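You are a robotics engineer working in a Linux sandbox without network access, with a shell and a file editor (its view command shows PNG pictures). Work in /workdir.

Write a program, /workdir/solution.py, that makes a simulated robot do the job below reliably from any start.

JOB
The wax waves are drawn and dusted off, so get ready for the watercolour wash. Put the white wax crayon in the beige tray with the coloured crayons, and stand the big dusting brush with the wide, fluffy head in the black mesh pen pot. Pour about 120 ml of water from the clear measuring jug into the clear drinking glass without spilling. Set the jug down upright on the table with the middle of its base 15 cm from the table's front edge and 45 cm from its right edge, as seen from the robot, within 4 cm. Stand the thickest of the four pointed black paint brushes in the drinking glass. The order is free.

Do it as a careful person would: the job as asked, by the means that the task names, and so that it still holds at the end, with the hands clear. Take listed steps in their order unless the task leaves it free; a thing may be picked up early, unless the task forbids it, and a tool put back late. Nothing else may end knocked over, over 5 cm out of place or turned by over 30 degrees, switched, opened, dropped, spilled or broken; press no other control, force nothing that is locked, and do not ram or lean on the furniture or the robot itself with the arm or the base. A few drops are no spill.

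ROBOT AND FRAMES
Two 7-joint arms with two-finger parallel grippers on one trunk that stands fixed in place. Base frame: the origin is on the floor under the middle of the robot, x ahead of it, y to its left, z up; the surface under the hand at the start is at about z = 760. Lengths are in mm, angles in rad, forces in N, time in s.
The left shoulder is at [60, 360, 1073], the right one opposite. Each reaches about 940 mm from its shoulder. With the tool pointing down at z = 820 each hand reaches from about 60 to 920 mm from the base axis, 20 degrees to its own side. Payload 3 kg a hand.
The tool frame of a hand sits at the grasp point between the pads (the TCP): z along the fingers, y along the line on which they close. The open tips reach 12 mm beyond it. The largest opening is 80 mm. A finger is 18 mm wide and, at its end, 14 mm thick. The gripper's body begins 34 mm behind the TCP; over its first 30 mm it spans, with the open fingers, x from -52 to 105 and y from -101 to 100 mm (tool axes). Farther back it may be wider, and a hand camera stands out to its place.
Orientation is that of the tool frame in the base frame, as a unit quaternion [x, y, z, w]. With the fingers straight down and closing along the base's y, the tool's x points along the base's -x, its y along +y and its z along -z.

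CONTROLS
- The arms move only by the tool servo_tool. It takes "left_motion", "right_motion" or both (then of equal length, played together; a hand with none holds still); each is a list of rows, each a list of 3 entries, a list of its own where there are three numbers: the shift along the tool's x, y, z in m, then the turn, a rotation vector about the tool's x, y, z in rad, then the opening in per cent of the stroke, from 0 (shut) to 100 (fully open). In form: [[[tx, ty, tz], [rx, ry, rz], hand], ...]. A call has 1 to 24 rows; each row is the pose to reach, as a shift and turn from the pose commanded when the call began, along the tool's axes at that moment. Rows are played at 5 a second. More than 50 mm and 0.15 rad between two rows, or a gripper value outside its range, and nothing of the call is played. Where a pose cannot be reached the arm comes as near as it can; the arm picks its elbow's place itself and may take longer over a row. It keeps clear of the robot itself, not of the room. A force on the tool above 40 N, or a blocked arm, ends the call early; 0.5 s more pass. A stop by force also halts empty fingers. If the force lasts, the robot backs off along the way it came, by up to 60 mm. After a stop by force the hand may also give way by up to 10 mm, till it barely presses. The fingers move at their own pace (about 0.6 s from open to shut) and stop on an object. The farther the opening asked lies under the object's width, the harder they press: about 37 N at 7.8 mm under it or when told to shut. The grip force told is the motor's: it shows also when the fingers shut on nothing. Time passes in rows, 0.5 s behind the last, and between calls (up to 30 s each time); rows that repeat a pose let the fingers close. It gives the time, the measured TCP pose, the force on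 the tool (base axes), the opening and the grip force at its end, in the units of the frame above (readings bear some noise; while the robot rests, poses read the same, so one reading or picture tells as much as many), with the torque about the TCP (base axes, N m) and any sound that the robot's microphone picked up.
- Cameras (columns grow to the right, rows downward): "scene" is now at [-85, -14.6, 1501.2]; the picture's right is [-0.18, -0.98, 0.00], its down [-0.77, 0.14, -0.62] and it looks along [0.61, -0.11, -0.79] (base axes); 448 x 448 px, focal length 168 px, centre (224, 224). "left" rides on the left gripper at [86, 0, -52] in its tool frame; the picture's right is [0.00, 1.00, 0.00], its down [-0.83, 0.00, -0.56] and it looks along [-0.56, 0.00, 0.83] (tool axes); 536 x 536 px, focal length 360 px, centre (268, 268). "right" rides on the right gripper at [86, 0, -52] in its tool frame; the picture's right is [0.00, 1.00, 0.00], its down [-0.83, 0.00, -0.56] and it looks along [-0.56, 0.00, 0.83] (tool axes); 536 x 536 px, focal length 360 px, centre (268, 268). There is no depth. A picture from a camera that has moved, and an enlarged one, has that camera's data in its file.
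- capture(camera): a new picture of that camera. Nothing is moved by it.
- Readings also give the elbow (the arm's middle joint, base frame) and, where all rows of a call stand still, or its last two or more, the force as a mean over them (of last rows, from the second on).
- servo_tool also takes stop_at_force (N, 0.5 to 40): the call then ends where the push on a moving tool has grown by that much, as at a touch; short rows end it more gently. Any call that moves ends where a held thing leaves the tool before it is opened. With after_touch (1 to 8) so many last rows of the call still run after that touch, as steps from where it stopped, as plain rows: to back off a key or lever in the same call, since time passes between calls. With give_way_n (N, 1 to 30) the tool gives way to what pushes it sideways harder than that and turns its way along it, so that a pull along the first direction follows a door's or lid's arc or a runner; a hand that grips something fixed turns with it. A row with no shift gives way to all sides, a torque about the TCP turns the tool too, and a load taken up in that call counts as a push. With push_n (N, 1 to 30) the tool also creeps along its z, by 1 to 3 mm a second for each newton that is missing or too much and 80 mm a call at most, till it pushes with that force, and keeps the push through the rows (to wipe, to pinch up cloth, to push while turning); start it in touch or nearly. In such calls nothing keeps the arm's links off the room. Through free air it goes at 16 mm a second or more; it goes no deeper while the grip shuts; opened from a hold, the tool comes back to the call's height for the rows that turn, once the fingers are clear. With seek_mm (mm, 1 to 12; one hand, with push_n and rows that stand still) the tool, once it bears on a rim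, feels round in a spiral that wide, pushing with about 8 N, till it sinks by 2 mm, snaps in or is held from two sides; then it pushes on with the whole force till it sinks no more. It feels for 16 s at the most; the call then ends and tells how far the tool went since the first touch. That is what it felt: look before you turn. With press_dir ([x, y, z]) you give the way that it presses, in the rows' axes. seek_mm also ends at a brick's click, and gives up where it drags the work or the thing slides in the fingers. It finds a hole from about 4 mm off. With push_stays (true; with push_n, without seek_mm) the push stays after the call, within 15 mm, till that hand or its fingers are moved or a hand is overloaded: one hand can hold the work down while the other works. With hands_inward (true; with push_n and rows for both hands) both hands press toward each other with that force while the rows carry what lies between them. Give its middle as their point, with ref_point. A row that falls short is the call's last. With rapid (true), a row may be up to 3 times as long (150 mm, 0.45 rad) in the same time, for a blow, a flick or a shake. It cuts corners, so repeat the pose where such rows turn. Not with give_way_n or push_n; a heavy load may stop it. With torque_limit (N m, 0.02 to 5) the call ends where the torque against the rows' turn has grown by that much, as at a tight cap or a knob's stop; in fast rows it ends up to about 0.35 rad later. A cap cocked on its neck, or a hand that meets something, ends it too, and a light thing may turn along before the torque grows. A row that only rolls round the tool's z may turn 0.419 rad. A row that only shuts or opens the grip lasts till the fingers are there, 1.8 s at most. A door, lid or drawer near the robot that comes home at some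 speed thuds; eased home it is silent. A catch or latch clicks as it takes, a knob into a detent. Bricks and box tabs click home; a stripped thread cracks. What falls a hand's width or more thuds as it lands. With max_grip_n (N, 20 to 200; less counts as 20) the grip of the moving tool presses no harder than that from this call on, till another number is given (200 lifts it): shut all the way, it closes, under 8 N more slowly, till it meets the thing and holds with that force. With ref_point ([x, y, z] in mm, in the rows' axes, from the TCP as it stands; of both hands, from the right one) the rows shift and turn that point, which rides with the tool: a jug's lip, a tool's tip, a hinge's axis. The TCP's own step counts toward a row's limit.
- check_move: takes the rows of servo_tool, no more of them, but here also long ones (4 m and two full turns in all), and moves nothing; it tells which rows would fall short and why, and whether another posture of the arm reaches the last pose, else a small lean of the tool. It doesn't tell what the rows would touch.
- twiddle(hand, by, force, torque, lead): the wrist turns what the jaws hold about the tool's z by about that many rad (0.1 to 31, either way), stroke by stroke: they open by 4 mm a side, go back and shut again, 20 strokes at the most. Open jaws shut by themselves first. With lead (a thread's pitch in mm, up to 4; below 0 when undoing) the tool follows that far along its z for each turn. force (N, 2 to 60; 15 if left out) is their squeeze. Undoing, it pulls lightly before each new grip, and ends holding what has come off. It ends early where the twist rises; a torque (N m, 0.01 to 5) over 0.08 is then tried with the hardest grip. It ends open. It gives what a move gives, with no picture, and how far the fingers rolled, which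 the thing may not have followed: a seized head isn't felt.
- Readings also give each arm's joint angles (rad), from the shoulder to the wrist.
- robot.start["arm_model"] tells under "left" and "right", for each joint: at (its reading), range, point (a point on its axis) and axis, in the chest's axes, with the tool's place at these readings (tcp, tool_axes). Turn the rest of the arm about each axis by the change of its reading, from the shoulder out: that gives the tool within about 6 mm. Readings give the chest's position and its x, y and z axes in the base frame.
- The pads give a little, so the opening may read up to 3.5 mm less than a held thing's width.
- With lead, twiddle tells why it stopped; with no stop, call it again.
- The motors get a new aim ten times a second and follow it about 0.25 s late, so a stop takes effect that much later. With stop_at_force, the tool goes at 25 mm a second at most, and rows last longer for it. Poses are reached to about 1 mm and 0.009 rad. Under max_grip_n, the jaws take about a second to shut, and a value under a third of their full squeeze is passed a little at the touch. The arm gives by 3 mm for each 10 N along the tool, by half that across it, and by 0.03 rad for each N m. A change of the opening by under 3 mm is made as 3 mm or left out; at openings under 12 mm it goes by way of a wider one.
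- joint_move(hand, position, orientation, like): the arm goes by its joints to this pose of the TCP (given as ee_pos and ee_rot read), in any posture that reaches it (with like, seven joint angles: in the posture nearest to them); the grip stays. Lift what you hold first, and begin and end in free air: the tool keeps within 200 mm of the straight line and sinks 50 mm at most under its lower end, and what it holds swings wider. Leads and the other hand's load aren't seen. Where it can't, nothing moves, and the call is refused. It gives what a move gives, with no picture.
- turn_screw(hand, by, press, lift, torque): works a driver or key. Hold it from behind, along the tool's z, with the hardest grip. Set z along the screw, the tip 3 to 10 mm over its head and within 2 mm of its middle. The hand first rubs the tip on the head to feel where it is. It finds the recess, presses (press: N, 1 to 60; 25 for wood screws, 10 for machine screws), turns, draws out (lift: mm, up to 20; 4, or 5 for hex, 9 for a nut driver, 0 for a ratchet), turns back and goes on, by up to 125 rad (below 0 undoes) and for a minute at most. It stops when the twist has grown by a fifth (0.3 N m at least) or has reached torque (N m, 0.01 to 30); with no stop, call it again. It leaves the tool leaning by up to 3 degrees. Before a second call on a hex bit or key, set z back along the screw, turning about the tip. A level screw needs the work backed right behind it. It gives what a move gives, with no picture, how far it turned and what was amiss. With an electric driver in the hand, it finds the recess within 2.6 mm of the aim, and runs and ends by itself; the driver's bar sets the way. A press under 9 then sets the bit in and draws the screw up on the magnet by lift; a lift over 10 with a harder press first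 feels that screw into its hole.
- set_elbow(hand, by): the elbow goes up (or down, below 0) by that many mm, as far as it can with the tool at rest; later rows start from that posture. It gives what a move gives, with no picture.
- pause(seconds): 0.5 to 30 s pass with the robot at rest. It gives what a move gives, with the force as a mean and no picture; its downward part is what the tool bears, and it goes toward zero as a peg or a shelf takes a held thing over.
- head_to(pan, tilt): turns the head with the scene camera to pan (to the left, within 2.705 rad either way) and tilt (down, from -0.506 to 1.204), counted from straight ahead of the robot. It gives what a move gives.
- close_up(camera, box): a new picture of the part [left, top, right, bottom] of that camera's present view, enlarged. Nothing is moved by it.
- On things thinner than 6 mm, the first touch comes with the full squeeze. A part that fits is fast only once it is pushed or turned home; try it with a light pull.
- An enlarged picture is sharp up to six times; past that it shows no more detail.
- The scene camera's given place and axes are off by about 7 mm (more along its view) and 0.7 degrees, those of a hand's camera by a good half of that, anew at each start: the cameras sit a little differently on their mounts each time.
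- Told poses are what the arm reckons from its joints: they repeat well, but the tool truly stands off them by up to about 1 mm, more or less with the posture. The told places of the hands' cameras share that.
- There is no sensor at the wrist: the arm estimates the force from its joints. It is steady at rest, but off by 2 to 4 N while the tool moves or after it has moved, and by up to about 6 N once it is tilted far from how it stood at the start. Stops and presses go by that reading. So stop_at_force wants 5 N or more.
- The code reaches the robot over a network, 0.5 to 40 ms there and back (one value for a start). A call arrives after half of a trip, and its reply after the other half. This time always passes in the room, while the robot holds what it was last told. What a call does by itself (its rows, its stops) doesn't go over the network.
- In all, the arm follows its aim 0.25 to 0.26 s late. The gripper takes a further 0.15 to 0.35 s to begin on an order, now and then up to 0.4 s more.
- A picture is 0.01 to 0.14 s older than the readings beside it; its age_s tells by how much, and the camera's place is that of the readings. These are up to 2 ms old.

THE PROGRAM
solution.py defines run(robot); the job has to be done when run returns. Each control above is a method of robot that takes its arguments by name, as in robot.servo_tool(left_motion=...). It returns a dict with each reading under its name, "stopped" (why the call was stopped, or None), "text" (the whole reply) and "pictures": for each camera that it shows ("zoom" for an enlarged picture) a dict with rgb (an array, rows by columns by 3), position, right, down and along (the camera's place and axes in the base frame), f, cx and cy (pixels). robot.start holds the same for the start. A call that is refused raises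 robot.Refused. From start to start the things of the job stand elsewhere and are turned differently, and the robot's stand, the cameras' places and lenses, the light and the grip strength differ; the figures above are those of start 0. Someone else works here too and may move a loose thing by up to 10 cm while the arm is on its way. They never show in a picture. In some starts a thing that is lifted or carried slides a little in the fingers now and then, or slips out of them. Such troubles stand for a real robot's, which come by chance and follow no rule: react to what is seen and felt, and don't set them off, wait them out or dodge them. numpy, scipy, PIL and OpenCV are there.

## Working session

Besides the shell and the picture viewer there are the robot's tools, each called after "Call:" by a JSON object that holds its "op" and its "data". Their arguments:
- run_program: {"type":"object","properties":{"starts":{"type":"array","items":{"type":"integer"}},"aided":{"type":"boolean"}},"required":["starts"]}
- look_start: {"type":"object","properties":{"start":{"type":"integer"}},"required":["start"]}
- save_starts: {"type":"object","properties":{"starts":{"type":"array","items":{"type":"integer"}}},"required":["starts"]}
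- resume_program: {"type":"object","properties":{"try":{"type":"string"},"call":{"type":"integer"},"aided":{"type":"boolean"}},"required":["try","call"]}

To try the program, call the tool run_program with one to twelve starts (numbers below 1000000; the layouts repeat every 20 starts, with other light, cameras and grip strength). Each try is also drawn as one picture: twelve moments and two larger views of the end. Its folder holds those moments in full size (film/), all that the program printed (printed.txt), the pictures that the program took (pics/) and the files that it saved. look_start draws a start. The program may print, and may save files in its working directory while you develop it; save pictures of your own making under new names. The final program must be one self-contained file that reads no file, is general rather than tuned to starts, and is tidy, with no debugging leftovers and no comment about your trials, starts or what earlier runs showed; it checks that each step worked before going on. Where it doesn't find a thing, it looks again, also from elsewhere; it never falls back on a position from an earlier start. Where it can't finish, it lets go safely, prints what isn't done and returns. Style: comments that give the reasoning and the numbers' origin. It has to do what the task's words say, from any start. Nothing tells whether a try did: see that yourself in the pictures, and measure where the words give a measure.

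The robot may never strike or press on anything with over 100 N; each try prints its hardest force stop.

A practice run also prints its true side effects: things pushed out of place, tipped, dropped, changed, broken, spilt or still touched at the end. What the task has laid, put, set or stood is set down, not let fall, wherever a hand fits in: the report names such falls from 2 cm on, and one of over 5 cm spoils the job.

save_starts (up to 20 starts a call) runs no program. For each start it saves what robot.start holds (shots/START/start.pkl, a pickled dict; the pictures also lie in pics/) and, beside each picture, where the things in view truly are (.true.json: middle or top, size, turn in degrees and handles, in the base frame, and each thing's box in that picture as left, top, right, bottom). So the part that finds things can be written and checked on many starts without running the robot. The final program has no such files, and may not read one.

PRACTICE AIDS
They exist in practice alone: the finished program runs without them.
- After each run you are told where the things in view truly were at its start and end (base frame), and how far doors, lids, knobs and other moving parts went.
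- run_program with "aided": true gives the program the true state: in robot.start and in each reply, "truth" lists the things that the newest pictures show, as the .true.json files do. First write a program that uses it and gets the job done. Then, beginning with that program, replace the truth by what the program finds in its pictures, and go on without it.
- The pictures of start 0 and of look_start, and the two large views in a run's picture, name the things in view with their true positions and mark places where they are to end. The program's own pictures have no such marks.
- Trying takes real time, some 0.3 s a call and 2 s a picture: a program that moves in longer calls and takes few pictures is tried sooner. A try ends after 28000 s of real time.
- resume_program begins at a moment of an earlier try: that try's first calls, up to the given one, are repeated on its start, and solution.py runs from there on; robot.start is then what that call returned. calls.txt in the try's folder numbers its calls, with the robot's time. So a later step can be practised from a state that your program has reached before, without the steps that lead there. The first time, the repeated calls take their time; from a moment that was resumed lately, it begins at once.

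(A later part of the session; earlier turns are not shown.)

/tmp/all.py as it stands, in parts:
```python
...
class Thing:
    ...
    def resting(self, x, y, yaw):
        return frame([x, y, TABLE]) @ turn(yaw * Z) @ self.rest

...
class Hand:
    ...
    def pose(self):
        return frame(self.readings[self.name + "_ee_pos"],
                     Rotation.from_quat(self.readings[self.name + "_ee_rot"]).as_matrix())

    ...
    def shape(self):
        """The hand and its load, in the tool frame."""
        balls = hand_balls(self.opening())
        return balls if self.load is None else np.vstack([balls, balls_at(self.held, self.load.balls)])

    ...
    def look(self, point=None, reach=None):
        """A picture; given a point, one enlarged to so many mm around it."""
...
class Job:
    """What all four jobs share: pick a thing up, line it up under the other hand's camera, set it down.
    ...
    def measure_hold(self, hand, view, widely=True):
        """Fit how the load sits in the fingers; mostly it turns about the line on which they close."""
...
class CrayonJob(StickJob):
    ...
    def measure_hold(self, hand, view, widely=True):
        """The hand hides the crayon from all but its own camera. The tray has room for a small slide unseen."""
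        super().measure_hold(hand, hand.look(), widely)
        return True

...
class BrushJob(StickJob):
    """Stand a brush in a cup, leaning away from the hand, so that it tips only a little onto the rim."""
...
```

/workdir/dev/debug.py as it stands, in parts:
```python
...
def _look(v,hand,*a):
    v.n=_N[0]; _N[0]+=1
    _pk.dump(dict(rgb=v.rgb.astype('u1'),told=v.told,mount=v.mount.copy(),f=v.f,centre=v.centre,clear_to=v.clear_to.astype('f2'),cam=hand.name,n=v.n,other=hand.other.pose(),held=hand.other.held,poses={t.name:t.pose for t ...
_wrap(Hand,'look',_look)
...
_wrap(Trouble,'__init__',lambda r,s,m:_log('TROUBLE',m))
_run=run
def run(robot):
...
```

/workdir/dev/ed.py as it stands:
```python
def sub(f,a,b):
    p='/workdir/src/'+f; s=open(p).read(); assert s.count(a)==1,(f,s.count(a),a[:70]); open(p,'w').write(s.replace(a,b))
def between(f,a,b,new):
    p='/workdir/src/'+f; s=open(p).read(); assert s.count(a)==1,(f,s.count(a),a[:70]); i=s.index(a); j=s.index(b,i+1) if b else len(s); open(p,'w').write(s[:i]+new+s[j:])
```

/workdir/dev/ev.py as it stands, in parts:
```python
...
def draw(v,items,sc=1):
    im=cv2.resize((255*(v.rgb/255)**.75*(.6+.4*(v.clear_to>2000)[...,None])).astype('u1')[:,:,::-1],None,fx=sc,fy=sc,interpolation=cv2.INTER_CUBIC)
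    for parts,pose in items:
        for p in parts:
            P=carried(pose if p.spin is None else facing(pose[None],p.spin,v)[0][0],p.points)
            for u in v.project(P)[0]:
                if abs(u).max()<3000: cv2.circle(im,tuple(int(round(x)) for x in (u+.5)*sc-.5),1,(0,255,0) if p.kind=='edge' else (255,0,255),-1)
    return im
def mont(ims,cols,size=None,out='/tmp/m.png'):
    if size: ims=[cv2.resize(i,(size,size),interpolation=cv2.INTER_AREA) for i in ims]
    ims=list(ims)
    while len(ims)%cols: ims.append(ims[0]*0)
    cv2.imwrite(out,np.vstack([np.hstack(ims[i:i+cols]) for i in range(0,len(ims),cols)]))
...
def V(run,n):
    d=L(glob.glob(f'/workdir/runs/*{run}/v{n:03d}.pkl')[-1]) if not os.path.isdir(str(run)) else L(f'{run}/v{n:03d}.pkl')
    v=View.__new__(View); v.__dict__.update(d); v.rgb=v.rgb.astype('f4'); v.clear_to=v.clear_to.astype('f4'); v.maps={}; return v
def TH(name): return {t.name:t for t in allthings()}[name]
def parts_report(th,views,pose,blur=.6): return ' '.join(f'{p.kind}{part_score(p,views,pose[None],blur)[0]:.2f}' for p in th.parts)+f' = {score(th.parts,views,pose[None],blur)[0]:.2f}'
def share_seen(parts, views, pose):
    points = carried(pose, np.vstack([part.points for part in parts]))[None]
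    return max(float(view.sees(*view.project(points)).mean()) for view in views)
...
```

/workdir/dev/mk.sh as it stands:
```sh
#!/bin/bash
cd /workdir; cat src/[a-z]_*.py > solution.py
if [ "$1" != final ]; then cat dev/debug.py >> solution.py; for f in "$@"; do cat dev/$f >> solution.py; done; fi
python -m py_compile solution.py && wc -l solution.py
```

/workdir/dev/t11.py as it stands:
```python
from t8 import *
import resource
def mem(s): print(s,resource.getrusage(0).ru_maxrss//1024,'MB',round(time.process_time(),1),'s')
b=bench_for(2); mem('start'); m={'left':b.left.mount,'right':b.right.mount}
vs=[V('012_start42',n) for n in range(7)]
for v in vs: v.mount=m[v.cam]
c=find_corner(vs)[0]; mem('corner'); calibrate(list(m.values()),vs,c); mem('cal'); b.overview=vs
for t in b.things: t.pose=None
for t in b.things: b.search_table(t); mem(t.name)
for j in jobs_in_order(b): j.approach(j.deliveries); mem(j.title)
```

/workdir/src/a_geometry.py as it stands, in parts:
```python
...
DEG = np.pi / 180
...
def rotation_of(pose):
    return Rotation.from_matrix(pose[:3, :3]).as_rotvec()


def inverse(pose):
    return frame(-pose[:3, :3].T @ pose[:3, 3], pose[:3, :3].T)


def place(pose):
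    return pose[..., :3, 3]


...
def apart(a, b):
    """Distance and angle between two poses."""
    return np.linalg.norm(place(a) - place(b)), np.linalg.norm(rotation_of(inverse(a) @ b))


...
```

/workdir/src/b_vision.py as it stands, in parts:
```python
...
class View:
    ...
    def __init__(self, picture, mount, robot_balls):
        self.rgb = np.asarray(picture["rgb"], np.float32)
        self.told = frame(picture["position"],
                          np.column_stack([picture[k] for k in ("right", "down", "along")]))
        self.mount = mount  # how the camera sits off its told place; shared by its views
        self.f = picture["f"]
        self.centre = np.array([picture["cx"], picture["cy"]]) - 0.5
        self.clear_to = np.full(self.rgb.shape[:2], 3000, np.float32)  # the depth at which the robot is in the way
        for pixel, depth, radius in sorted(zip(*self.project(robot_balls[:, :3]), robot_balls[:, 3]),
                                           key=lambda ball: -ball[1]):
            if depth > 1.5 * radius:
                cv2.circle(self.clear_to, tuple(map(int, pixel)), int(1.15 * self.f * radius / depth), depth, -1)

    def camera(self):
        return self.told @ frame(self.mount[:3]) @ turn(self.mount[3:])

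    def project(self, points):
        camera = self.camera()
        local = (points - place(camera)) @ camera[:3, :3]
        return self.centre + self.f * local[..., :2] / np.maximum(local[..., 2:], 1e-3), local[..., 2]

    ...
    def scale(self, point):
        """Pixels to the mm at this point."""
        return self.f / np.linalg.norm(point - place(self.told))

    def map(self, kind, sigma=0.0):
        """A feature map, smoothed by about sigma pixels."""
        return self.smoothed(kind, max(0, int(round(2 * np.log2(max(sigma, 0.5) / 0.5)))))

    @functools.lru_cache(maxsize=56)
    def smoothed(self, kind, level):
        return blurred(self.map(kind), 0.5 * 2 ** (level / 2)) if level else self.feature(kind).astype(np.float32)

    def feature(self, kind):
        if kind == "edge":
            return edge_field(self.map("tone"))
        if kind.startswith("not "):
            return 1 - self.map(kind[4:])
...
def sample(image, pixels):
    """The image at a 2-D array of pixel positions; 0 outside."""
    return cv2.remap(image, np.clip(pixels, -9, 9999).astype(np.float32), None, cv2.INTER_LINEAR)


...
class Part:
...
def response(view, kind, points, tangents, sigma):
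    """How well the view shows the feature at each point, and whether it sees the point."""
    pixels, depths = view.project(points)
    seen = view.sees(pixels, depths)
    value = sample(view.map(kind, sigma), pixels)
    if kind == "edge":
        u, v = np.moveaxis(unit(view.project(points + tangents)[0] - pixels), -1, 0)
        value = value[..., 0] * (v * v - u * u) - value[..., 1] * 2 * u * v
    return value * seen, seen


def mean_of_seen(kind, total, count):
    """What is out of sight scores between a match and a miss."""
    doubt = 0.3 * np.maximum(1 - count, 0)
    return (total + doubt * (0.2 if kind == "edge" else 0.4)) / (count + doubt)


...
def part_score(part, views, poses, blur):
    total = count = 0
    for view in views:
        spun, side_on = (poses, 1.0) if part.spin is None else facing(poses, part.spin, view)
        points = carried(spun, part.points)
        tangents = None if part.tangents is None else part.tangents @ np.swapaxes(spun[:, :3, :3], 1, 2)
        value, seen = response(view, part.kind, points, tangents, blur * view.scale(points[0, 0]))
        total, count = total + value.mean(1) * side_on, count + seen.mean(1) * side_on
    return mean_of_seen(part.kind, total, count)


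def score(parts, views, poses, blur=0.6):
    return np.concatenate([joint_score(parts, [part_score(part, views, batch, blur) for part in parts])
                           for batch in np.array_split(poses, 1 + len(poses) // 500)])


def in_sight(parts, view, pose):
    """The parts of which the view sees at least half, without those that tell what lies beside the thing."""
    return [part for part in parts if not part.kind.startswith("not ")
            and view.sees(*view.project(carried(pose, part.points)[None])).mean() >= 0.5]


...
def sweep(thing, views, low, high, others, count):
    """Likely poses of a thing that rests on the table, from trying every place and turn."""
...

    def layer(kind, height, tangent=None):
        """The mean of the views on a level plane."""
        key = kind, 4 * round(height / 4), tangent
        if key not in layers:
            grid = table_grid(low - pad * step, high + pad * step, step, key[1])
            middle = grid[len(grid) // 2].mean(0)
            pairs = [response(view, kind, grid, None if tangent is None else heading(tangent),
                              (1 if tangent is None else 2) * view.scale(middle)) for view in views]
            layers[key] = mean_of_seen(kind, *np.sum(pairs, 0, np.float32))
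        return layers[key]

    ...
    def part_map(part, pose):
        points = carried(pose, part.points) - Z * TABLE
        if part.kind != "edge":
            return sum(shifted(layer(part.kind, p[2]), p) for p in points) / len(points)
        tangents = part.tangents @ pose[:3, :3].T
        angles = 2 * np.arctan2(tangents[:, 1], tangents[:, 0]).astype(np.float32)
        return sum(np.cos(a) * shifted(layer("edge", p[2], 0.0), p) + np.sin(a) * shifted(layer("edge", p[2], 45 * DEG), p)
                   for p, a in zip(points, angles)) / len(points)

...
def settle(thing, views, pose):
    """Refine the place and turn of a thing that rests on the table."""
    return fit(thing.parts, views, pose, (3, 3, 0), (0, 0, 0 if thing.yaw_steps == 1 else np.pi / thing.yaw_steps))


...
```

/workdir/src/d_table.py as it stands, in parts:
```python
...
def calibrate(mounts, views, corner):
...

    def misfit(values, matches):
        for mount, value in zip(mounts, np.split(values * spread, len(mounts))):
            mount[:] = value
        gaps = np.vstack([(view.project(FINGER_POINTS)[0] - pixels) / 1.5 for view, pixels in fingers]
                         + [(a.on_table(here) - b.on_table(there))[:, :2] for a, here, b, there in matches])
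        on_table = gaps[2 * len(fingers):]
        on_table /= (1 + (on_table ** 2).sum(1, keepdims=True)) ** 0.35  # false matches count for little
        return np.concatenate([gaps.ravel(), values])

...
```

```bash
cd /workdir/dev; cat > tmp_e.py <<'EOF'
from ed import *
f='b_vision.py'
sub(f,'''    value = sample(view.map(kind, sigma), pixels)
''','''    if not seen.any():
        return seen, seen
    value = sample(view.map(kind, sigma), pixels)
''')
sub(f,"maxsize=56","maxsize=72")
EOF
python tmp_e.py; python t11.py | sed -n '3p;10p'; grep crayon ../runs/012_start43/log.txt | grep table; grep -h "table" ../runs/012_*/log.txt | awk '{n=$3; if(n=="pen"||n=="dusting"||n=="white"||n=="thick"){}; split($0,a,"["); s[n]=s[n] " " substr(a[3],1,4)} END{for(k in s) print k,s[k]}'
cat > tmp_a.py <<'EOF'
from t8 import *
r='012_start43'; vs=[V(r,n) for n in range(7)]; m={'left':V(r,7).mount,'right':V(r,17).mount}
for v in vs: v.mount=m[v.cam]
th=TH('white crayon'); ims=[]
for p in (th.resting(867.1,266.2,-9*DEG),th.resting(736,5,93*DEG)):
    p,s=settle(th,vs,p); print(place(p),parts_report(th,vs,p))
    for v in vs:
        if share_seen(th.parts,[v],p)>.2:
            u=v.project(place(p))[0].astype(int); q,s=settle(th,[v],p); print(v.n,parts_report(th,[v],q))
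            im=cv2.getRectSubPix(draw(v,[]),(120,120),tuple(map(float,u))); ims.append(im)
mont(ims,len(ims),260)
EOF
python tmp_a.py
```

```text
cal 302 MB 4.3 s
white crayon 323 MB 21.5 s
[488|32] table white crayon False (867.1,266.2,767.0 y-9 t0) [0.8  0.8  0.79]
[685|120] table white crayon True (733.1,4.9,767.0 y96 t0) [0.9  0.83 0.78]
pen  0.85 0.86 0.91 0.84 0.86 0.87 0.91 0.9  0.81 0.81
white  0.88 0.8  0.9  0.9  0.94 0.87 0.88 0.92 0.9 
glass  0.67 0.66 0.68 0.61 0.68 0.64 0.61 0.64 0.64 0.55
jug  0.55 0.68 0.63 0.64 0.63 0.63 0.7  0.69 0.71 0.65
thick  0.85 0.84 0.84 0.81 0.86 0.81 0.86 0.84 0.83 0.84
dusting  0.88 0.85 0.93 0.83 0.86 0.86 0.84 0.9  0.89 0.87
tray  0.99 1.05 0.95 1.03 0.96 0.97 0.97 1.03 1.04 1.05
[867.18 266.09 767.  ] black0.40 black0.40 white0.99 white0.98 white0.88 white1.00 not busy0.97 not busy0.87 grey1.00 edge1.19 edge0.36 edge-0.49 = 0.80
6 black0.40 black0.40 white1.00 white0.98 white0.88 white1.00 not busy0.97 not busy0.87 grey1.00 edge1.19 edge0.36 edge-0.49 = 0.81
[737.3    4.52 767.  ] black0.48 black0.49 white1.00 white0.80 white0.80 white0.75 not busy0.93 not busy0.87 grey1.00 edge0.46 edge0.27 edge0.41 = 0.85
1 black0.33 black0.29 white1.00 white1.00 white1.00 white1.00 not busy1.00 not busy1.00 grey1.00 edge0.33 edge0.33 edge0.78 = 0.92
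4 black0.98 black0.84 white1.00 white0.40 white0.40 white0.24 not busy0.57 not busy0.89 grey0.85 edge0.01 edge-0.14 edge0.37 = 0.58
5 black0.46 black0.41 white1.00 white1.00 white1.00 white1.00 not busy0.97 not busy0.91 grey1.00 edge0.66 edge0.45 edge0.57 = 0.94
6 black0.51 black0.44 white1.00 white1.00 white1.00 white1.00 not busy0.91 not busy0.82 grey1.00 edge0.91 edge0.50 edge0.75 = 0.95
```

View /tmp/m.png

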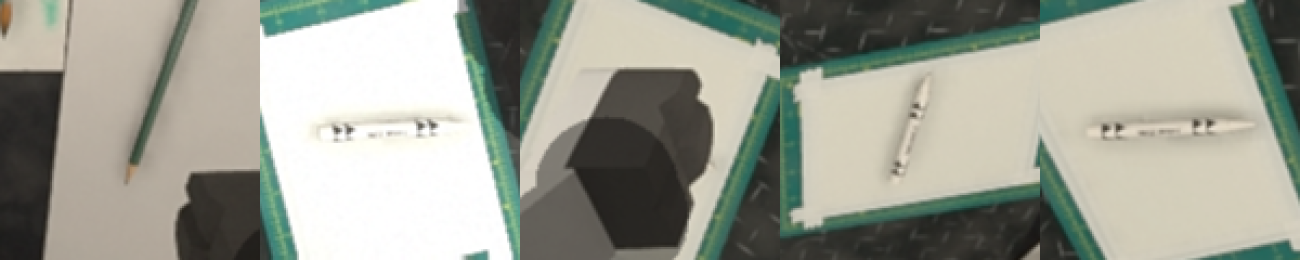

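```bash
cd /workdir/dev; cat > tmp_e.py <<'EOF'
from ed import *
f='b_vision.py'
between(f,"        self.clear_to = np.full","    def camera",'''        self.robot_balls = robot_balls
        self.clear_to = self.robot_depths()

    def robot_depths(self):
        """For each pixel, the depth at which the robot is in the way."""
        depths = np.full(self.rgb.shape[:2], 3000, np.float32)
        for pixel, depth, radius in sorted(zip(*self.project(self.robot_balls[:, :3]), self.robot_balls[:, 3]),
                                           key=lambda ball: -ball[1]):
            if depth > 1.5 * radius:
                cv2.circle(depths, tuple(map(int, pixel)), int(1.2 * self.f * radius / depth), depth, -1)
        return depths

''')
sub(f,"def mean_of_seen(kind, total, count):","def mean_of_seen(part, total, count):")
sub(f,'(0.2 if kind == "edge" else 0.4))','part.cover * (0.2 if part.kind == "edge" else 0.4))')
sub(f,"    return mean_of_seen(part.kind, total, count)","    return mean_of_seen(part, total, count)")
sub(f,"def layer(kind, height, tangent=None):","def layer(part, height, tangent=None):")
sub(f,"key = kind, 4 * round(height / 4), tangent","key = part.kind, 4 * round(height / 4), tangent")
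sub(f,"pairs = [response(view, kind, grid,","pairs = [response(view, part.kind, grid,")
sub(f,"mean_of_seen(kind, *np.sum","mean_of_seen(part, *np.sum")
sub(f,"layer(part.kind, p[2])","layer(part, p[2])")
sub(f,'layer("edge", p[2], 0.0)','layer(part, p[2], 0.0)')
sub(f,'layer("edge", p[2], 45 * DEG)','layer(part, p[2], 45 * DEG)')
sub('d_table.py','''        misfit(values, matches)
''','''        misfit(values, matches)
        for view in views:
            view.clear_to = view.robot_depths()
''')
s=open('debug.py').read().replace("clear_to=v.clear_to.astype('f2'),","clear_to=v.clear_to.astype('f2'),robot_balls=v.robot_balls,own=hand.pose(),own_held=hand.held,"); 
s=s.replace("_run=run","_mh=BrushJob.measure_hold\nBrushJob.measure_hold=lambda s,h,v,*a,**k:(h.look(),_mh(s,h,v,*a,**k))[1]\n_run=run")
open('debug.py','w').write(s)
EOF
python tmp_e.py; ./mk.sh
cat > tmp_a.py <<'EOF'
from t8 import *
th=TH('white crayon'); ims=[]
for r in (42,54,55,57,71):
    v=V(f'012_start{r}',7); p=v.poses['white crayon']; a=place(p)[:2]
    ms=sorted([settle(th,[v],q) for q in sweep(th,[v],a-130,a+130,[],8)],key=lambda m:-m[1])
    print(r,[(round(s,2),int(apart(q,ms[0][0])[0])) for q,s in ms])
    w=V(f'012_start{r}',8); v=V(f'012_start{r}',9)
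    class H: held=w.held; pose=lambda:w.other
    class B: left=right=None
    j=CrayonJob(B,th,None); ok=Job.measure_hold(j,H,v); ps=in_sight(th.parts,v,w.other@H.held)
    d=H.held@inverse(w.held); print(ok,len(ps),score(ps,[v],(w.other@H.held)[None]),place(d),rotation_of(d)/DEG); ims.append(draw(v,[(ps,w.other@H.held)])[100:,150:390])
mont(ims,5)
EOF
python tmp_a.py
```

```text
1674 solution.py
42 [(0.95, 0), (0.79, 10), (0.79, 7), (0.75, 48), (0.74, 39), (0.69, 19), (0.65, 176), (0.6, 42)]
True 9 [0.73] [0.29 1.12 0.89] [ -0.05 -17.     0.1 ]
54 [(0.92, 0), (0.84, 12), (0.7, 22), (0.58, 128), (0.57, 129), (0.57, 133), (0.57, 134), (0.55, 126)]
True 9 [0.62] [-1.02  1.45 -0.18] [ 0.07  2.82 -0.12]
55 [(0.97, 0), (0.83, 7), (0.82, 16), (0.8, 13), (0.6, 35), (0.58, 26), (0.58, 35), (0.58, 37)]
False 10 [0.62] [0. 0. 0.] [0. 0. 0.]
57 [(0.97, 0), (0.89, 9), (0.77, 39), (0.74, 50), (0.73, 29), (0.73, 35), (0.71, 10), (0.71, 21)]
False 10 [0.57] [-0. -0. -0.] [0. 0. 0.]
71 [(0.97, 0), (0.84, 13), (0.76, 8), (0.76, 19), (0.66, 103), (0.61, 40), (0.6, 35), (0.6, 52)]
True 9 [0.79] [2.67 0.72 4.35] [ -0.2  -10.31   0.14]
```

View /tmp/m.png

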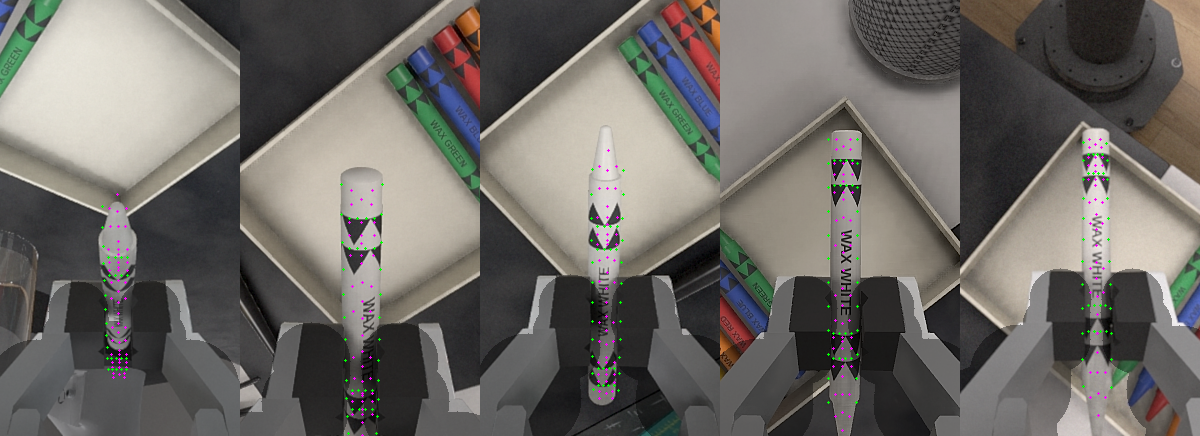

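```bash
cd /workdir/dev; cat > tmp_e.py <<'EOF'
from ed import *
between('h_jobs.py','        """The hand hides the crayon','        return True','''        """The hand hides the crayon. It may slide 13 mm and still fit, and the tray's floor lays it flat."""
''')
EOF
python tmp_e.py; ./mk.sh; python -m pyflakes ../solution.py 2>&1 | head
```

```text
1673 solution.py
python3.13: No module named pyflakes
```

Call:
{"op": "run_program", "data": {"starts": [62,64,74,75,91]}}

```text
start 62: the program ran to its end; ended at 382 s after 213 calls; force stops 0; side effects: none; picture: runs/013_start62/film.png
truly, at the start (base frame, mm): white wax crayon middle [786.0, 105.0, 768.0], turned 93.0 degrees; crayon tray top [510.0, 157.0, 762.0], turned -79.0 degrees; soft dusting brush middle [381.0, 286.0, 770.0], turned 91.0 degrees; pen pot top [590.0, 340.0, 764.0], turned -90.0 degrees; measuring jug middle [502.0, -167.0, 832.0], turned -113.0 degrees; brush glass middle [354.0, 86.0, 806.0], turned -6.0 degrees; front of the craft table top [455.0, 50.0, 760.0], turned -90.0 degrees; thick paint brush middle [605.0, 130.0, 766.0], turned 86.0 degrees; brush glass top [354.0, 86.0, 772.0], turned -6.0 degrees; yellow wax crayon middle [498.0, 220.0, 766.0], turned 11.0 degrees; orange wax crayon middle [500.0, 208.0, 766.0], turned 12.0 degrees; pen pot middle [590.0, 340.0, 809.0], turned -90.0 degrees; red wax crayon middle [502.0, 197.0, 766.0], turned 11.0 degrees; blue wax crayon middle [504.0, 186.0, 766.0], turned 12.0 degrees; green wax crayon middle [507.0, 175.0, 766.0], turned 11.0 degrees; crayon tray middle [510.0, 157.0, 769.0], turned -79.0 degrees
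truly, at the end (base frame, mm): white wax crayon middle [518.0, 130.0, 766.0], turned 49.0 degrees; crayon tray top [510.0, 157.0, 762.0], turned -79.0 degrees; soft dusting brush middle [574.0, 345.0, 849.0], turned 166.0 degrees; pen pot top [594.0, 339.0, 764.0], turned -90.0 degrees; measuring jug middle [477.0, -263.0, 832.0], turned -58.0 degrees; brush glass middle [354.0, 86.0, 806.0], turned -6.0 degrees; front of the craft table top [455.0, 50.0, 760.0], turned -90.0 degrees; thick paint brush middle [320.0, 72.0, 861.0], turned 21.0 degrees; pen pot middle [594.0, 339.0, 809.0], turned -90.0 degrees; roll of paper tape middle [645.0, -460.0, 766.0], turned -90.0 degrees; yellow wax crayon middle [498.0, 220.0, 766.0], turned 11.0 degrees; orange wax crayon middle [500.0, 208.0, 766.0], turned 12.0 degrees; red wax crayon middle [502.0, 197.0, 766.0], turned 11.0 degrees; blue wax crayon middle [504.0, 186.0, 766.0], turned 12.0 degrees
truly, parts that move: mixing flap turns from 0 (shut) to 180 (open) degrees: 180 at the start, 180 to 180 on the way, 180 at the end; watercolour tin lid turns from 0 (shut) to 180 (open) degrees: 180 at the start, 180 to 180 on the way, 180 at the end
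The glass holds about 123 ml.
The jug stands 150 mm from the front edge and 449 mm from the right one.
All done.

start 64: the program ran to its end; ended at 443 s after 246 calls; force stops 0; side effects: none; picture: runs/013_start64/film.png
truly, at the start (base frame, mm): white wax crayon middle [686.0, 55.0, 768.0], turned 93.0 degrees; crayon tray top [346.0, 40.0, 762.0], turned -40.0 degrees; soft dusting brush middle [329.0, 284.0, 770.0], turned -12.0 degrees; pen pot top [475.0, 401.0, 764.0], turned 104.0 degrees; measuring jug middle [430.0, -230.0, 832.0], turned -155.0 degrees; brush glass middle [261.0, -115.0, 806.0], turned 106.0 degrees; front of the craft table top [355.0, 0.0, 760.0], turned -90.0 degrees; thick paint brush middle [537.0, 67.0, 766.0], turned 73.0 degrees; brown paint pan middle [605.0, -227.0, 766.0], turned -101.0 degrees; dark indigo paint pan middle [608.0, -211.0, 766.0], turned -101.0 degrees; fine paint brush middle [622.0, 224.0, 763.0], turned 4.0 degrees; dark green paint pan middle [640.0, -232.0, 766.0], turned -101.0 degrees; mixing flap middle [568.0, -171.0, 771.0], turned to 180.0 degrees (shut 0.0, open 180.0); pink paint pan middle [611.0, -195.0, 766.0], turned -101.0 degrees; red paint pan middle [643.0, -212.0, 766.0], turned -101.0 degrees; thin paint brush middle [642.0, 215.0, 764.0], turned 7.0 degrees
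truly, at the end (base frame, mm): white wax crayon middle [368.0, 24.0, 766.0], turned 89.0 degrees; crayon tray top [346.0, 40.0, 762.0], turned -40.0 degrees; soft dusting brush middle [455.0, 402.0, 849.0], turned 180.0 degrees; pen pot top [475.0, 401.0, 764.0], turned 105.0 degrees; measuring jug middle [386.0, -300.0, 832.0], turned -1.0 degrees; brush glass middle [261.0, -115.0, 806.0], turned 106.0 degrees; front of the craft table top [355.0, 0.0, 760.0], turned -90.0 degrees; thick paint brush middle [228.0, -132.0, 861.0], turned 28.0 degrees; brush glass top [261.0, -115.0, 772.0], turned 106.0 degrees; pen pot middle [475.0, 401.0, 809.0], turned 105.0 degrees; roll of paper tape middle [545.0, -510.0, 766.0], turned -90.0 degrees; flat greeting card middle [590.0, 530.0, 760.0], turned -93.0 degrees; practice card middle [610.0, 390.0, 760.0], turned -86.0 degrees; heat tool switch middle [669.0, -603.0, 815.0], slid to 0.0 (shut 0.0, open 12.0); craft heat tool middle [650.0, -600.0, 786.0], turned 170.0 degrees
truly, parts that move: mixing flap turns from 0 (shut) to 180 (open) degrees: 180 at the start, 180 to 180 on the way, 180 at the end; heat tool switch slides from 0 (shut) to 12 (open) mm: 0 at the start, 0 to 0 on the way, 0 at the end
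The glass holds about 119 ml.
The jug stands 149 mm from the front edge and 449 mm from the right one.
All done.

start 74: the program ran to its end; ended at 470 s after 255 calls; force stops 0; side effects: none; picture: runs/013_start74/film.png
truly, at the start (base frame, mm): white wax crayon middle [836.0, 205.0, 768.0], turned 93.0 degrees; crayon tray top [565.0, 284.0, 762.0], turned 15.0 degrees; soft dusting brush middle [423.0, -16.0, 770.0], turned 91.0 degrees; pen pot top [640.0, 440.0, 764.0], turned -90.0 degrees; measuring jug middle [603.0, 3.0, 832.0], turned -168.0 degrees; brush glass middle [404.0, 158.0, 806.0], turned 14.0 degrees; front of the craft table top [505.0, 150.0, 760.0], turned -90.0 degrees; thick paint brush middle [670.0, 249.0, 766.0], turned -90.0 degrees; mixing flap middle [718.0, -21.0, 771.0], turned to 180.0 degrees (shut 0.0, open 180.0); brown paint pan middle [755.0, -77.0, 766.0], turned -101.0 degrees; dark indigo paint pan middle [758.0, -61.0, 766.0], turned -101.0 degrees; pink paint pan middle [761.0, -45.0, 766.0], turned -101.0 degrees; dark green paint pan middle [790.0, -82.0, 766.0], turned -101.0 degrees; orange pan of yellow paint middle [765.0, -23.0, 766.0], turned -101.0 degrees; red paint pan middle [793.0, -62.0, 766.0], turned -101.0 degrees; watercolour tin middle [781.0, -33.0, 766.0], turned -101.0 degrees
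truly, at the end (base frame, mm): white wax crayon middle [600.0, 289.0, 766.0], turned 67.0 degrees; crayon tray top [570.0, 282.0, 762.0], turned 15.0 degrees; soft dusting brush middle [620.0, 437.0, 849.0], turned -167.0 degrees; pen pot top [640.0, 440.0, 764.0], turned -90.0 degrees; measuring jug middle [515.0, -137.0, 832.0], turned 120.0 degrees; brush glass middle [404.0, 158.0, 806.0], turned 14.0 degrees; front of the craft table top [505.0, 150.0, 760.0], turned -90.0 degrees; thick paint brush middle [368.0, 165.0, 862.0], turned -7.0 degrees; pen pot middle [640.0, 440.0, 809.0], turned -90.0 degrees; yellow wax crayon middle [509.0, 266.0, 766.0], turned 105.0 degrees; orange wax crayon middle [519.0, 269.0, 766.0], turned 106.0 degrees; red wax crayon middle [532.0, 272.0, 766.0], turned 105.0 degrees; blue wax crayon middle [541.0, 274.0, 766.0], turned 106.0 degrees; green wax crayon middle [552.0, 277.0, 766.0], turned 105.0 degrees; crayon tray middle [570.0, 282.0, 769.0], turned 15.0 degrees
truly, parts that move: mixing flap turns from 0 (shut) to 180 (open) degrees: 180 at the start, 180 to 180 on the way, 180 at the end
The glass holds about 115 ml.
The jug stands 152 mm from the front edge and 449 mm from the right one.
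Trouble: the thick paint brush slipped out of the fingers.
All done.

start 75: the program ran to its end; ended at 450 s after 249 calls; force stops 0; side effects: spilled 9 ml or g; something was spilt; picture: runs/013_start75/film.png
truly, at the start (base frame, mm): white wax crayon middle [686.0, 55.0, 768.0], turned 93.0 degrees; crayon tray top [439.0, 107.0, 762.0], turned -87.0 degrees; soft dusting brush middle [265.0, 192.0, 770.0], turned 69.0 degrees; pen pot top [490.0, 290.0, 764.0], turned -90.0 degrees; measuring jug middle [388.0, -318.0, 832.0], turned -46.0 degrees; brush glass middle [319.0, -43.0, 806.0], turned 1.0 degrees; front of the craft table top [355.0, 0.0, 760.0], turned -90.0 degrees; thick paint brush middle [520.0, 99.0, 766.0], turned -90.0 degrees; pen pot middle [490.0, 290.0, 809.0], turned -90.0 degrees; mixing flap middle [568.0, -171.0, 771.0], turned to 180.0 degrees (shut 0.0, open 180.0); pink paint pan middle [611.0, -195.0, 766.0], turned -101.0 degrees; orange pan of yellow paint middle [615.0, -172.0, 766.0], turned -101.0 degrees; dark indigo paint pan middle [608.0, -211.0, 766.0], turned -101.0 degrees; dark violet paint pan middle [619.0, -154.0, 766.0], turned -101.0 degrees; brown paint pan middle [605.0, -227.0, 766.0], turned -101.0 degrees; crimson paint pan middle [623.0, -133.0, 766.0], turned -101.0 degrees
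truly, at the end (base frame, mm): white wax crayon middle [438.0, 78.0, 766.0], turned 144.0 degrees; crayon tray top [439.0, 107.0, 762.0], turned -87.0 degrees; soft dusting brush middle [471.0, 298.0, 850.0], turned 161.0 degrees; pen pot top [490.0, 290.0, 764.0], turned -90.0 degrees; measuring jug middle [378.0, -285.0, 832.0], turned 33.0 degrees; brush glass middle [319.0, -43.0, 806.0], turned 1.0 degrees; front of the craft table top [355.0, 0.0, 760.0], turned -90.0 degrees; thick paint brush middle [286.0, -60.0, 862.0], turned 17.0 degrees; brush glass top [319.0, -43.0, 772.0], turned 1.0 degrees; pen pot middle [490.0, 290.0, 809.0], turned -90.0 degrees; roll of paper tape middle [545.0, -510.0, 766.0], turned -90.0 degrees; flat greeting card middle [590.0, 530.0, 760.0], turned -93.0 degrees; practice card middle [610.0, 390.0, 760.0], turned -86.0 degrees; heat tool switch middle [669.0, -603.0, 815.0], slid to 0.0 (shut 0.0, open 12.0); craft heat tool middle [650.0, -600.0, 786.0], turned 170.0 degrees
truly, parts that move: mixing flap turns from 0 (shut) to 180 (open) degrees: 180 at the start, 180 to 180 on the way, 180 at the end; heat tool switch slides from 0 (shut) to 12 (open) mm: 0 at the start, 0 to 0 on the way, 0 at the end; watercolour tin lid turns from 0 (shut) to 180 (open) degrees: 180 at the start, 180 to 180 on the way, 180 at the end
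Trouble: the jug slipped out of the fingers.
The glass holds about 118 ml.
The jug stands 147 mm from the front edge and 455 mm from the right one.
All done.

start 91: the program ran to its end; ended at 563 s after 334 calls; force stops 0; side effects: none; picture: runs/013_start91/film.png
truly, at the start (base frame, mm): white wax crayon middle [836.0, 55.0, 768.0], turned 93.0 degrees; crayon tray top [439.0, 293.0, 762.0], turned -91.0 degrees; soft dusting brush middle [394.0, -22.0, 770.0], turned 87.0 degrees; pen pot top [642.0, 315.0, 764.0], turned 92.0 degrees; measuring jug middle [564.0, -222.0, 832.0], turned 94.0 degrees; brush glass middle [483.0, -29.0, 806.0], turned -173.0 degrees; front of the craft table top [505.0, 0.0, 760.0], turned -90.0 degrees; thick paint brush middle [670.0, 99.0, 766.0], turned -90.0 degrees; brush glass top [483.0, -29.0, 772.0], turned -173.0 degrees; mixing flap middle [718.0, -171.0, 771.0], turned to 180.0 degrees (shut 0.0, open 180.0); pen pot middle [642.0, 315.0, 809.0], turned 92.0 degrees; dark indigo paint pan middle [758.0, -211.0, 766.0], turned -101.0 degrees; brown paint pan middle [755.0, -227.0, 766.0], turned -101.0 degrees; pink paint pan middle [761.0, -195.0, 766.0], turned -101.0 degrees; orange pan of yellow paint middle [765.0, -173.0, 766.0], turned -101.0 degrees; dark violet paint pan middle [769.0, -154.0, 766.0], turned -101.0 degrees
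truly, at the end (base frame, mm): crayon tray top [440.0, 293.0, 762.0], turned -91.0 degrees; soft dusting brush middle [623.0, 323.0, 850.0], turned 163.0 degrees; pen pot top [642.0, 315.0, 764.0], turned 92.0 degrees; measuring jug middle [533.0, -310.0, 832.0], turned -29.0 degrees; brush glass middle [483.0, -29.0, 806.0], turned -173.0 degrees; thick paint brush middle [449.0, -16.0, 862.0], turned -19.0 degrees; brush glass top [483.0, -29.0, 772.0], turned -173.0 degrees; crayon tray middle [440.0, 293.0, 769.0], turned -91.0 degrees; pen pot middle [642.0, 315.0, 809.0], turned 92.0 degrees
truly, parts that move: mixing flap turns from 0 (shut) to 180 (open) degrees: 180 at the start, 180 to 180 on the way, 180 at the end
The glass holds about 119 ml.
The jug stands 150 mm from the front edge and 448 mm from the right one.
Trouble: the thick paint brush is not where it was seen.
Trouble: the thick paint brush is not where it was seen.
All done.
```

```bash
cd /workdir; cp solution.py dev/good_013.py; sed -n '/standing/,/calm/p' runs/013_start75/log.txt | grep -v 'None None$' | head -50 | cut -c1-130; echo; grep -h "cannot\|end\|False" runs/013_*/log.txt | cut -c1-100 | head -30
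```

```text
[422|174] standing 17 True 0.7 (462.9,295.3,850.7 y166 t61)
[443|187] best right 1 (0.4, 0) 1 (432.2,-365.4,957.2 y-136 t0) [ 0.4 -0.4 -0.4  2.8 -0.2  0.7 -0.6]
[455|194] best left 24 (0.2, 0) 38 (288.1,-152.8,1099.3 y120 t6) [ 0.4 -0.   0.7  2.1  0.   1.   0.1]
[456|194] spot jug [18] True (379.5,-306.3,760.0 y-47 t0) same 0.73 other 0.48
[478|205] took jug right (429.2,-366.1,876.0 y-139 t0) at [ 79.  -0. 116.] width 48.1 31.4
[478|205] best right None None 0 (429.8,-365.9,921.8 y-139 t0) [ 0.4 -0.3 -0.4  2.8 -0.2  0.6 -0.6]
[501|212] TROUBLE the jug slipped out of the fingers
[548|215] best right 1 (0.4, 0) 1 (429.9,-365.2,955.8 y-139 t0) [ 0.4 -0.4 -0.4  2.8 -0.2  0.7 -0.5]
[565|220] best left 24 (0.2, 0) 38 (289.3,-151.5,1099.4 y120 t6) [ 0.5 -0.   0.7  2.1  0.   1.   0.1]
[572|220] spot jug [20] False (378.5,-305.7,760.0 y-49 t0) same 0.22 other 0.37
[594|228] best right 60 (0.1, 0) 220 (394.2,-290.1,1032.0 y-135 t29) [ 0.5 -0.3 -0.2  2.5 -0.3  1.5 -0.3]
[597|228] spot jug [22] True (416.2,-333.9,760.0 y-87 t0) same 0.18 other 0.49
[605|232] best right 1 (0.5, 0) 2 (419.8,-413.2,955.9 y-178 t0) [ 0.2 -0.4 -0.4  2.8 -0.2  0.7 -0. ]
[618|237] best left 21 (0.2, 0) 34 (369.3,-160.7,1097.8 y105 t6) [ 0.5  0.1  0.5  1.9 -0.   1.1 -0.2]
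[621|237] spot jug [23] True (417.2,-337.1,760.0 y-86 t0) same 0.66 other 0.34
[652|248] took jug right (417.9,-413.6,876.0 y-179 t0) at [ 79.  -0. 116.] width 48.2 31.4
[652|248] best right None None 0 (418.0,-414.6,921.1 y-179 t0) [ 0.2 -0.3 -0.4  2.8 -0.2  0.6 -0. ]
[682|257] best right 18 (0.2, 0) 12 (319.3,-177.5,1042.8 y-180 t35) [ 0.4 -0.4  0.4  2.6 -0.3  1.4  0.8]
[707|264] best left 6 (0.8, 0) 26 (498.1,136.0,1017.0 y45 t34) [ 0.5  0.1 -0.2  2.2  0.6  1.3 -2.3]
[709|264] spot glass [25] True (321.0,-42.4,760.0 y0 t0) same 0.59 other 0.23
[709|264] hold jug 25 True 0.62 [ 1.5 -1.4 -1. ] [-0.2 -2.3  5.9] (321.0,-187.9,899.4 y-89 t36)
[727|268] hold jug 26 True 0.64 [ 1.2  0.5 -2.4] [-1.7 -3.1  7.3] (317.9,-185.6,834.6 y-89 t40)
[741|270] hold jug 27 True 0.79 [ 1.4  0.4 -2.4] [-2.5 -3.1  6.2] (321.3,-189.0,841.7 y-90 t44)
[760|272] hold jug 28 True 0.78 [ 1.4  0.3 -2.5] [-3.3 -2.4  5.6] (321.1,-194.4,846.4 y-90 t50)
[787|274] hold jug 29 True 0.77 [ 1.2  0.2 -2.5] [-3.8 -2.   5.6] (322.9,-195.0,850.5 y-90 t51)
[815|277] hold jug 30 True 0.64 [ 1.6  1.8 -3.4] [-1.2 -1.4  8. ] (314.2,-198.7,851.4 y-88 t54)
[838|279] hold jug 31 True 0.64 [ 1.4  1.8 -3.5] [-0.5 -1.8  9.4] (319.6,-199.2,856.4 y-90 t56)
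[860|282] hold jug 32 True 0.60 [ 1.   1.7 -2.4] [ 1.  -2.8 10.6] (321.7,-198.8,860.6 y-92 t57)
[886|284] hold jug 33 True 0.73 [ 0.8  1.9 -1.7] [ 1.5 -2.6  9.7] (321.0,-197.6,863.4 y-92 t59)
[925|287] hold jug 34 True 0.71 [ 0.9  1.1 -1.3] [ 2.2 -1.9 10.2] (322.2,-199.5,866.0 y-91 t61)
[925|287] level 34 18.5 16
[963|289] hold jug 35 True 0.73 [ 0.6  1.7 -1.6] [ 1.6 -2.1  9.6] (320.2,-198.1,871.0 y-90 t63)
[963|289] level 35 25.5 40
[1003|292] hold jug 36 True 0.42 [ 1.1  1.3 -1.3] [ 3.3 -1.7 10.4] (320.3,-200.7,873.8 y-91 t66)
[1003|292] level 36 35.0 74
[1038|294] hold jug 37 True 0.70 [ 1.   1.8 -1.2] [ 2.6 -1.6 10.1] (321.3,-197.9,878.3 y-90 t67)
[1038|294] level 37 43.0 104
[1072|296] hold jug 38 True 0.59 [ 0.9  1.1 -2.8] [ 0.9 -1.4 11.8] (321.3,-200.6,878.2 y-85 t67)
[1072|296] level 38 46.5 117
[1108|302] level 39 46.0 115
[1111|302] calm 45.0 44.75
[1516|435] standing 56 True 1.0 (284.2,-60.6,862.9 y21 t54)
[1549|450] end 368 MB 47

[199|93] spot tray [9] False (511.5,157.4,760.0 y-79 t0) same 0.63 other 0.5
[920|310] spot thick paint brush [41] False (607.6,129.7,766.0 y87 t0) same 0.74 other 0.57
[949|322] spot thick paint brush [44] False (607.9,129.6,766.0 y87 t0) same 0.75 other 0.52
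[1013|348] hold thick paint brush 45 False 0.64 [0. 0. 0.] [0. 0. 0.] (311.2,75.0,991.6 y15 t68)
[1027|353] hold thick paint brush 47 False 0.50 [0. 0. 0.] [0. 0. 0.] (313.4,75.7,991.2 y15 t68)
[1094|382] end 360 MB 45
[91|26] table white crayon False (237.6,335.8,767.0 y89 t0) [0.81 0.8  0.8 ]
[137|59] spot white crayon [7] False (237.6,335.8,767.0 y89 t0) same 0.78 other 0.77
[153|68] spot white crayon [8] False (237.6,335.8,767.0 y89 t0) same 0.70 other 0.75
[153|68] spot white crayon [7, 8] False (237.6,335.8,767.0 y89 t0) same 0.69 other 0.72
[321|154] spot tray [18] False (345.6,39.6,760.0 y-39 t0) same 0.57 other 0.46
[1127|397] hold thick paint brush 49 False 0.62 [0. 0. 0.] [0. 0. 0.] (224.2,-137.0,991.5 y30 t68)
[1139|402] spot glass [51] False (262.1,-116.1,760.0 y0 t0) same 0.26 other 0.21
[1140|402] hold thick paint brush 51 False 0.14 [0. 0. 0.] [0. 0. 0.] (225.3,-137.4,991.4 y30 t68)
[1247|443] end 366 MB 51
[89|26] table white crayon False (837.2,189.7,767.0 y-84 t0) [0.8  0.79 0.79]
[975|322] spot pen pot [39] False (643.1,444.5,760.0 y0 t0) same 0.34 other 0.47
[977|322] spot thick paint brush [40] False (672.4,250.4,766.0 y-90 t0) same 0.60 other 0.56
[1024|343] spot pen pot [43] False (642.6,440.7,760.0 y0 t0) same 0.38 other 0.41
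[1097|374] spot pen pot [45] False (642.6,440.7,760.0 y0 t0) same 0.37 other 0.43
[1099|374] spot thick paint brush [46] False (678.3,250.1,766.0 y-90 t0) same 0.61 other 0.6
[1147|396] spot thick paint brush [50] False (668.3,236.9,766.0 y-99 t0) same 0.63 other 0.57
[1247|436] hold thick paint brush 51 False 0.58 [0. 0. 0.] [-0.  0.  0.] (365.5,155.5,992.4 y-1 t68)
[1262|441] hold thick paint brush 53 False 0.50 [0. 0. 0.] [-0.  0.  0.] (362.7,159.1,991.6 y0 t68)
[1332|470] end 358 MB 53
[572|220] spot jug [20] False (378.5,-305.7,760.0 y-49 t0) same 0.22 other 0.37
[1197|327] hold jug 42 False 0.35 [ 0.4 -6.9 -0.5] [ 1.9 -2.2  3.9] (371.0,-298.9,859.7 y-60 t0)
[1454|415] hold thick paint brush 51 False 0.64 [ 0.1 -0.3 -0.2] [-23.3  -0.4 -10.7] (276.5,-57.0,99
[1549|450] end 368 MB 47
[1428|498] cannot left (445.8,-53.5,1018.3 y30 t43)
```

```bash
cd /workdir; sed -n '/felt right/,$p' runs/013_start91/log.txt | grep -v best | head -16 | cut -c1-110; sed -n '/felt right/,$p' runs/013_start74/log.txt | grep -v best| cut -c1-120
```

```text
[962|293] felt right 6.8 (586.4,-342.6,877.1 y-121 t1) [0.2, -0.6, -1.2]
[973|298] spot jug [37] True (521.4,-304.5,760.0 y-28 t0) same 0.60 other 0.32
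[1004|313] spot glass [38] True (479.9,-30.3,760.0 y0 t0) same 0.47 other 0.32
[1005|313] spot pen pot [38] True (599.9,217.8,760.0 y0 t0) same 0.66 other 0.68
[1007|313] spot thick paint brush [39] True (670.5,98.2,766.0 y-90 t0) same 0.89 other 0.56
[1030|324] spot glass [40] True (482.1,-31.9,760.0 y0 t0) same 0.63 other 0.34
[1030|324] spot pen pot [40] True (641.4,316.8,760.0 y0 t0) same 0.60 other 0.7
[1032|324] spot thick paint brush [41] True (670.4,98.4,766.0 y-90 t0) same 0.91 other 0.56
[1055|334] spot glass [42] True (479.7,-30.4,760.0 y0 t0) same 0.52 other 0.28
[1055|334] spot pen pot [42] True (599.0,217.4,760.0 y0 t0) same 0.56 other 0.67
[1058|334] spot thick paint brush [43] True (670.6,98.5,766.0 y-90 t0) same 0.90 other 0.67
[1080|345] spot glass [44] True (482.0,-31.8,760.0 y0 t0) same 0.61 other 0.31
[1080|345] spot pen pot [44] True (642.5,317.2,760.0 y0 t0) same 0.61 other 0.7
[1082|345] spot thick paint brush [45] True (670.6,98.3,766.0 y-90 t0) same 0.93 other 0.57
[1103|356] spot glass [46] True (482.5,-32.2,760.0 y0 t0) same 0.56 other 0.22
[1103|356] spot pen pot [46] True (599.2,218.4,760.0 y0 t0) same 0.64 other 0.66
[920|296] felt right 6.6 (483.6,-83.2,877.7 y-149 t2) [2.0, -2.2, -1.7]
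[934|302] spot jug [38] True (523.6,-152.8,760.0 y116 t0) same 0.62 other 0.35
[975|322] spot pen pot [39] False (643.1,444.5,760.0 y0 t0) same 0.34 other 0.47
[977|322] spot thick paint brush [40] False (672.4,250.4,766.0 y-90 t0) same 0.60 other 0.56
[994|330] spot pen pot [41] True (642.6,440.7,760.0 y0 t0) same 0.79 other 0.45
[1002|333] spot thick paint brush [42] True (674.9,251.2,766.0 y-91 t0) same 0.86 other 0.7
[1024|343] spot pen pot [43] False (642.6,440.7,760.0 y0 t0) same 0.38 other 0.41
[1026|343] spot thick paint brush [44] True (672.5,250.3,766.0 y-90 t0) same 0.81 other 0.66
[1059|357] took thick paint brush left (678.5,304.9,775.9 y-90 t25) at [-55.   0.  10.] width 7.6 24.2
[1076|364] TROUBLE the thick paint brush slipped out of the fingers
[1097|374] spot pen pot [45] False (642.6,440.7,760.0 y0 t0) same 0.37 other 0.43
[1099|374] spot thick paint brush [46] False (678.3,250.1,766.0 y-90 t0) same 0.61 other 0.6
[1116|383] spot pen pot [47] True (642.1,440.6,760.0 y0 t0) same 0.79 other 0.43
[1124|386] spot thick paint brush [48] True (668.3,236.9,766.0 y-99 t0) same 0.75 other 0.86
[1145|396] spot pen pot [49] True (638.8,435.7,760.0 y0 t0) same 0.66 other 0.43
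[1147|396] spot thick paint brush [50] False (668.3,236.9,766.0 y-99 t0) same 0.63 other 0.57
[1176|409] took thick paint brush left (685.0,304.7,775.9 y-99 t25) at [-70.   0.  10.] width 6.7 24.2
[1246|436] spot glass [51] True (405.0,158.7,760.0 y0 t0) same 0.54 other 0.3
[1247|436] hold thick paint brush 51 False 0.58 [0. 0. 0.] [-0.  0.  0.] (365.5,155.5,992.4 y-1 t68)
[1261|441] spot glass [53] True (404.1,157.3,760.0 y0 t0) same 0.60 other 0.28
[1262|441] hold thick paint brush 53 False 0.50 [0. 0. 0.] [-0.  0.  0.] (362.7,159.1,991.6 y0 t68)
[1291|451] felt left 0.6 (361.1,157.2,943.6 y0 t43) [-1.4, 0.8, -1.6]
[1293|451] spot glass [55] True (404.0,156.9,760.0 y0 t0) same 0.57 other 0.3
[1308|457] standing 56 True 0.92 (369.3,161.6,862.1 y-3 t52)
[1332|470] end 358 MB 53
```

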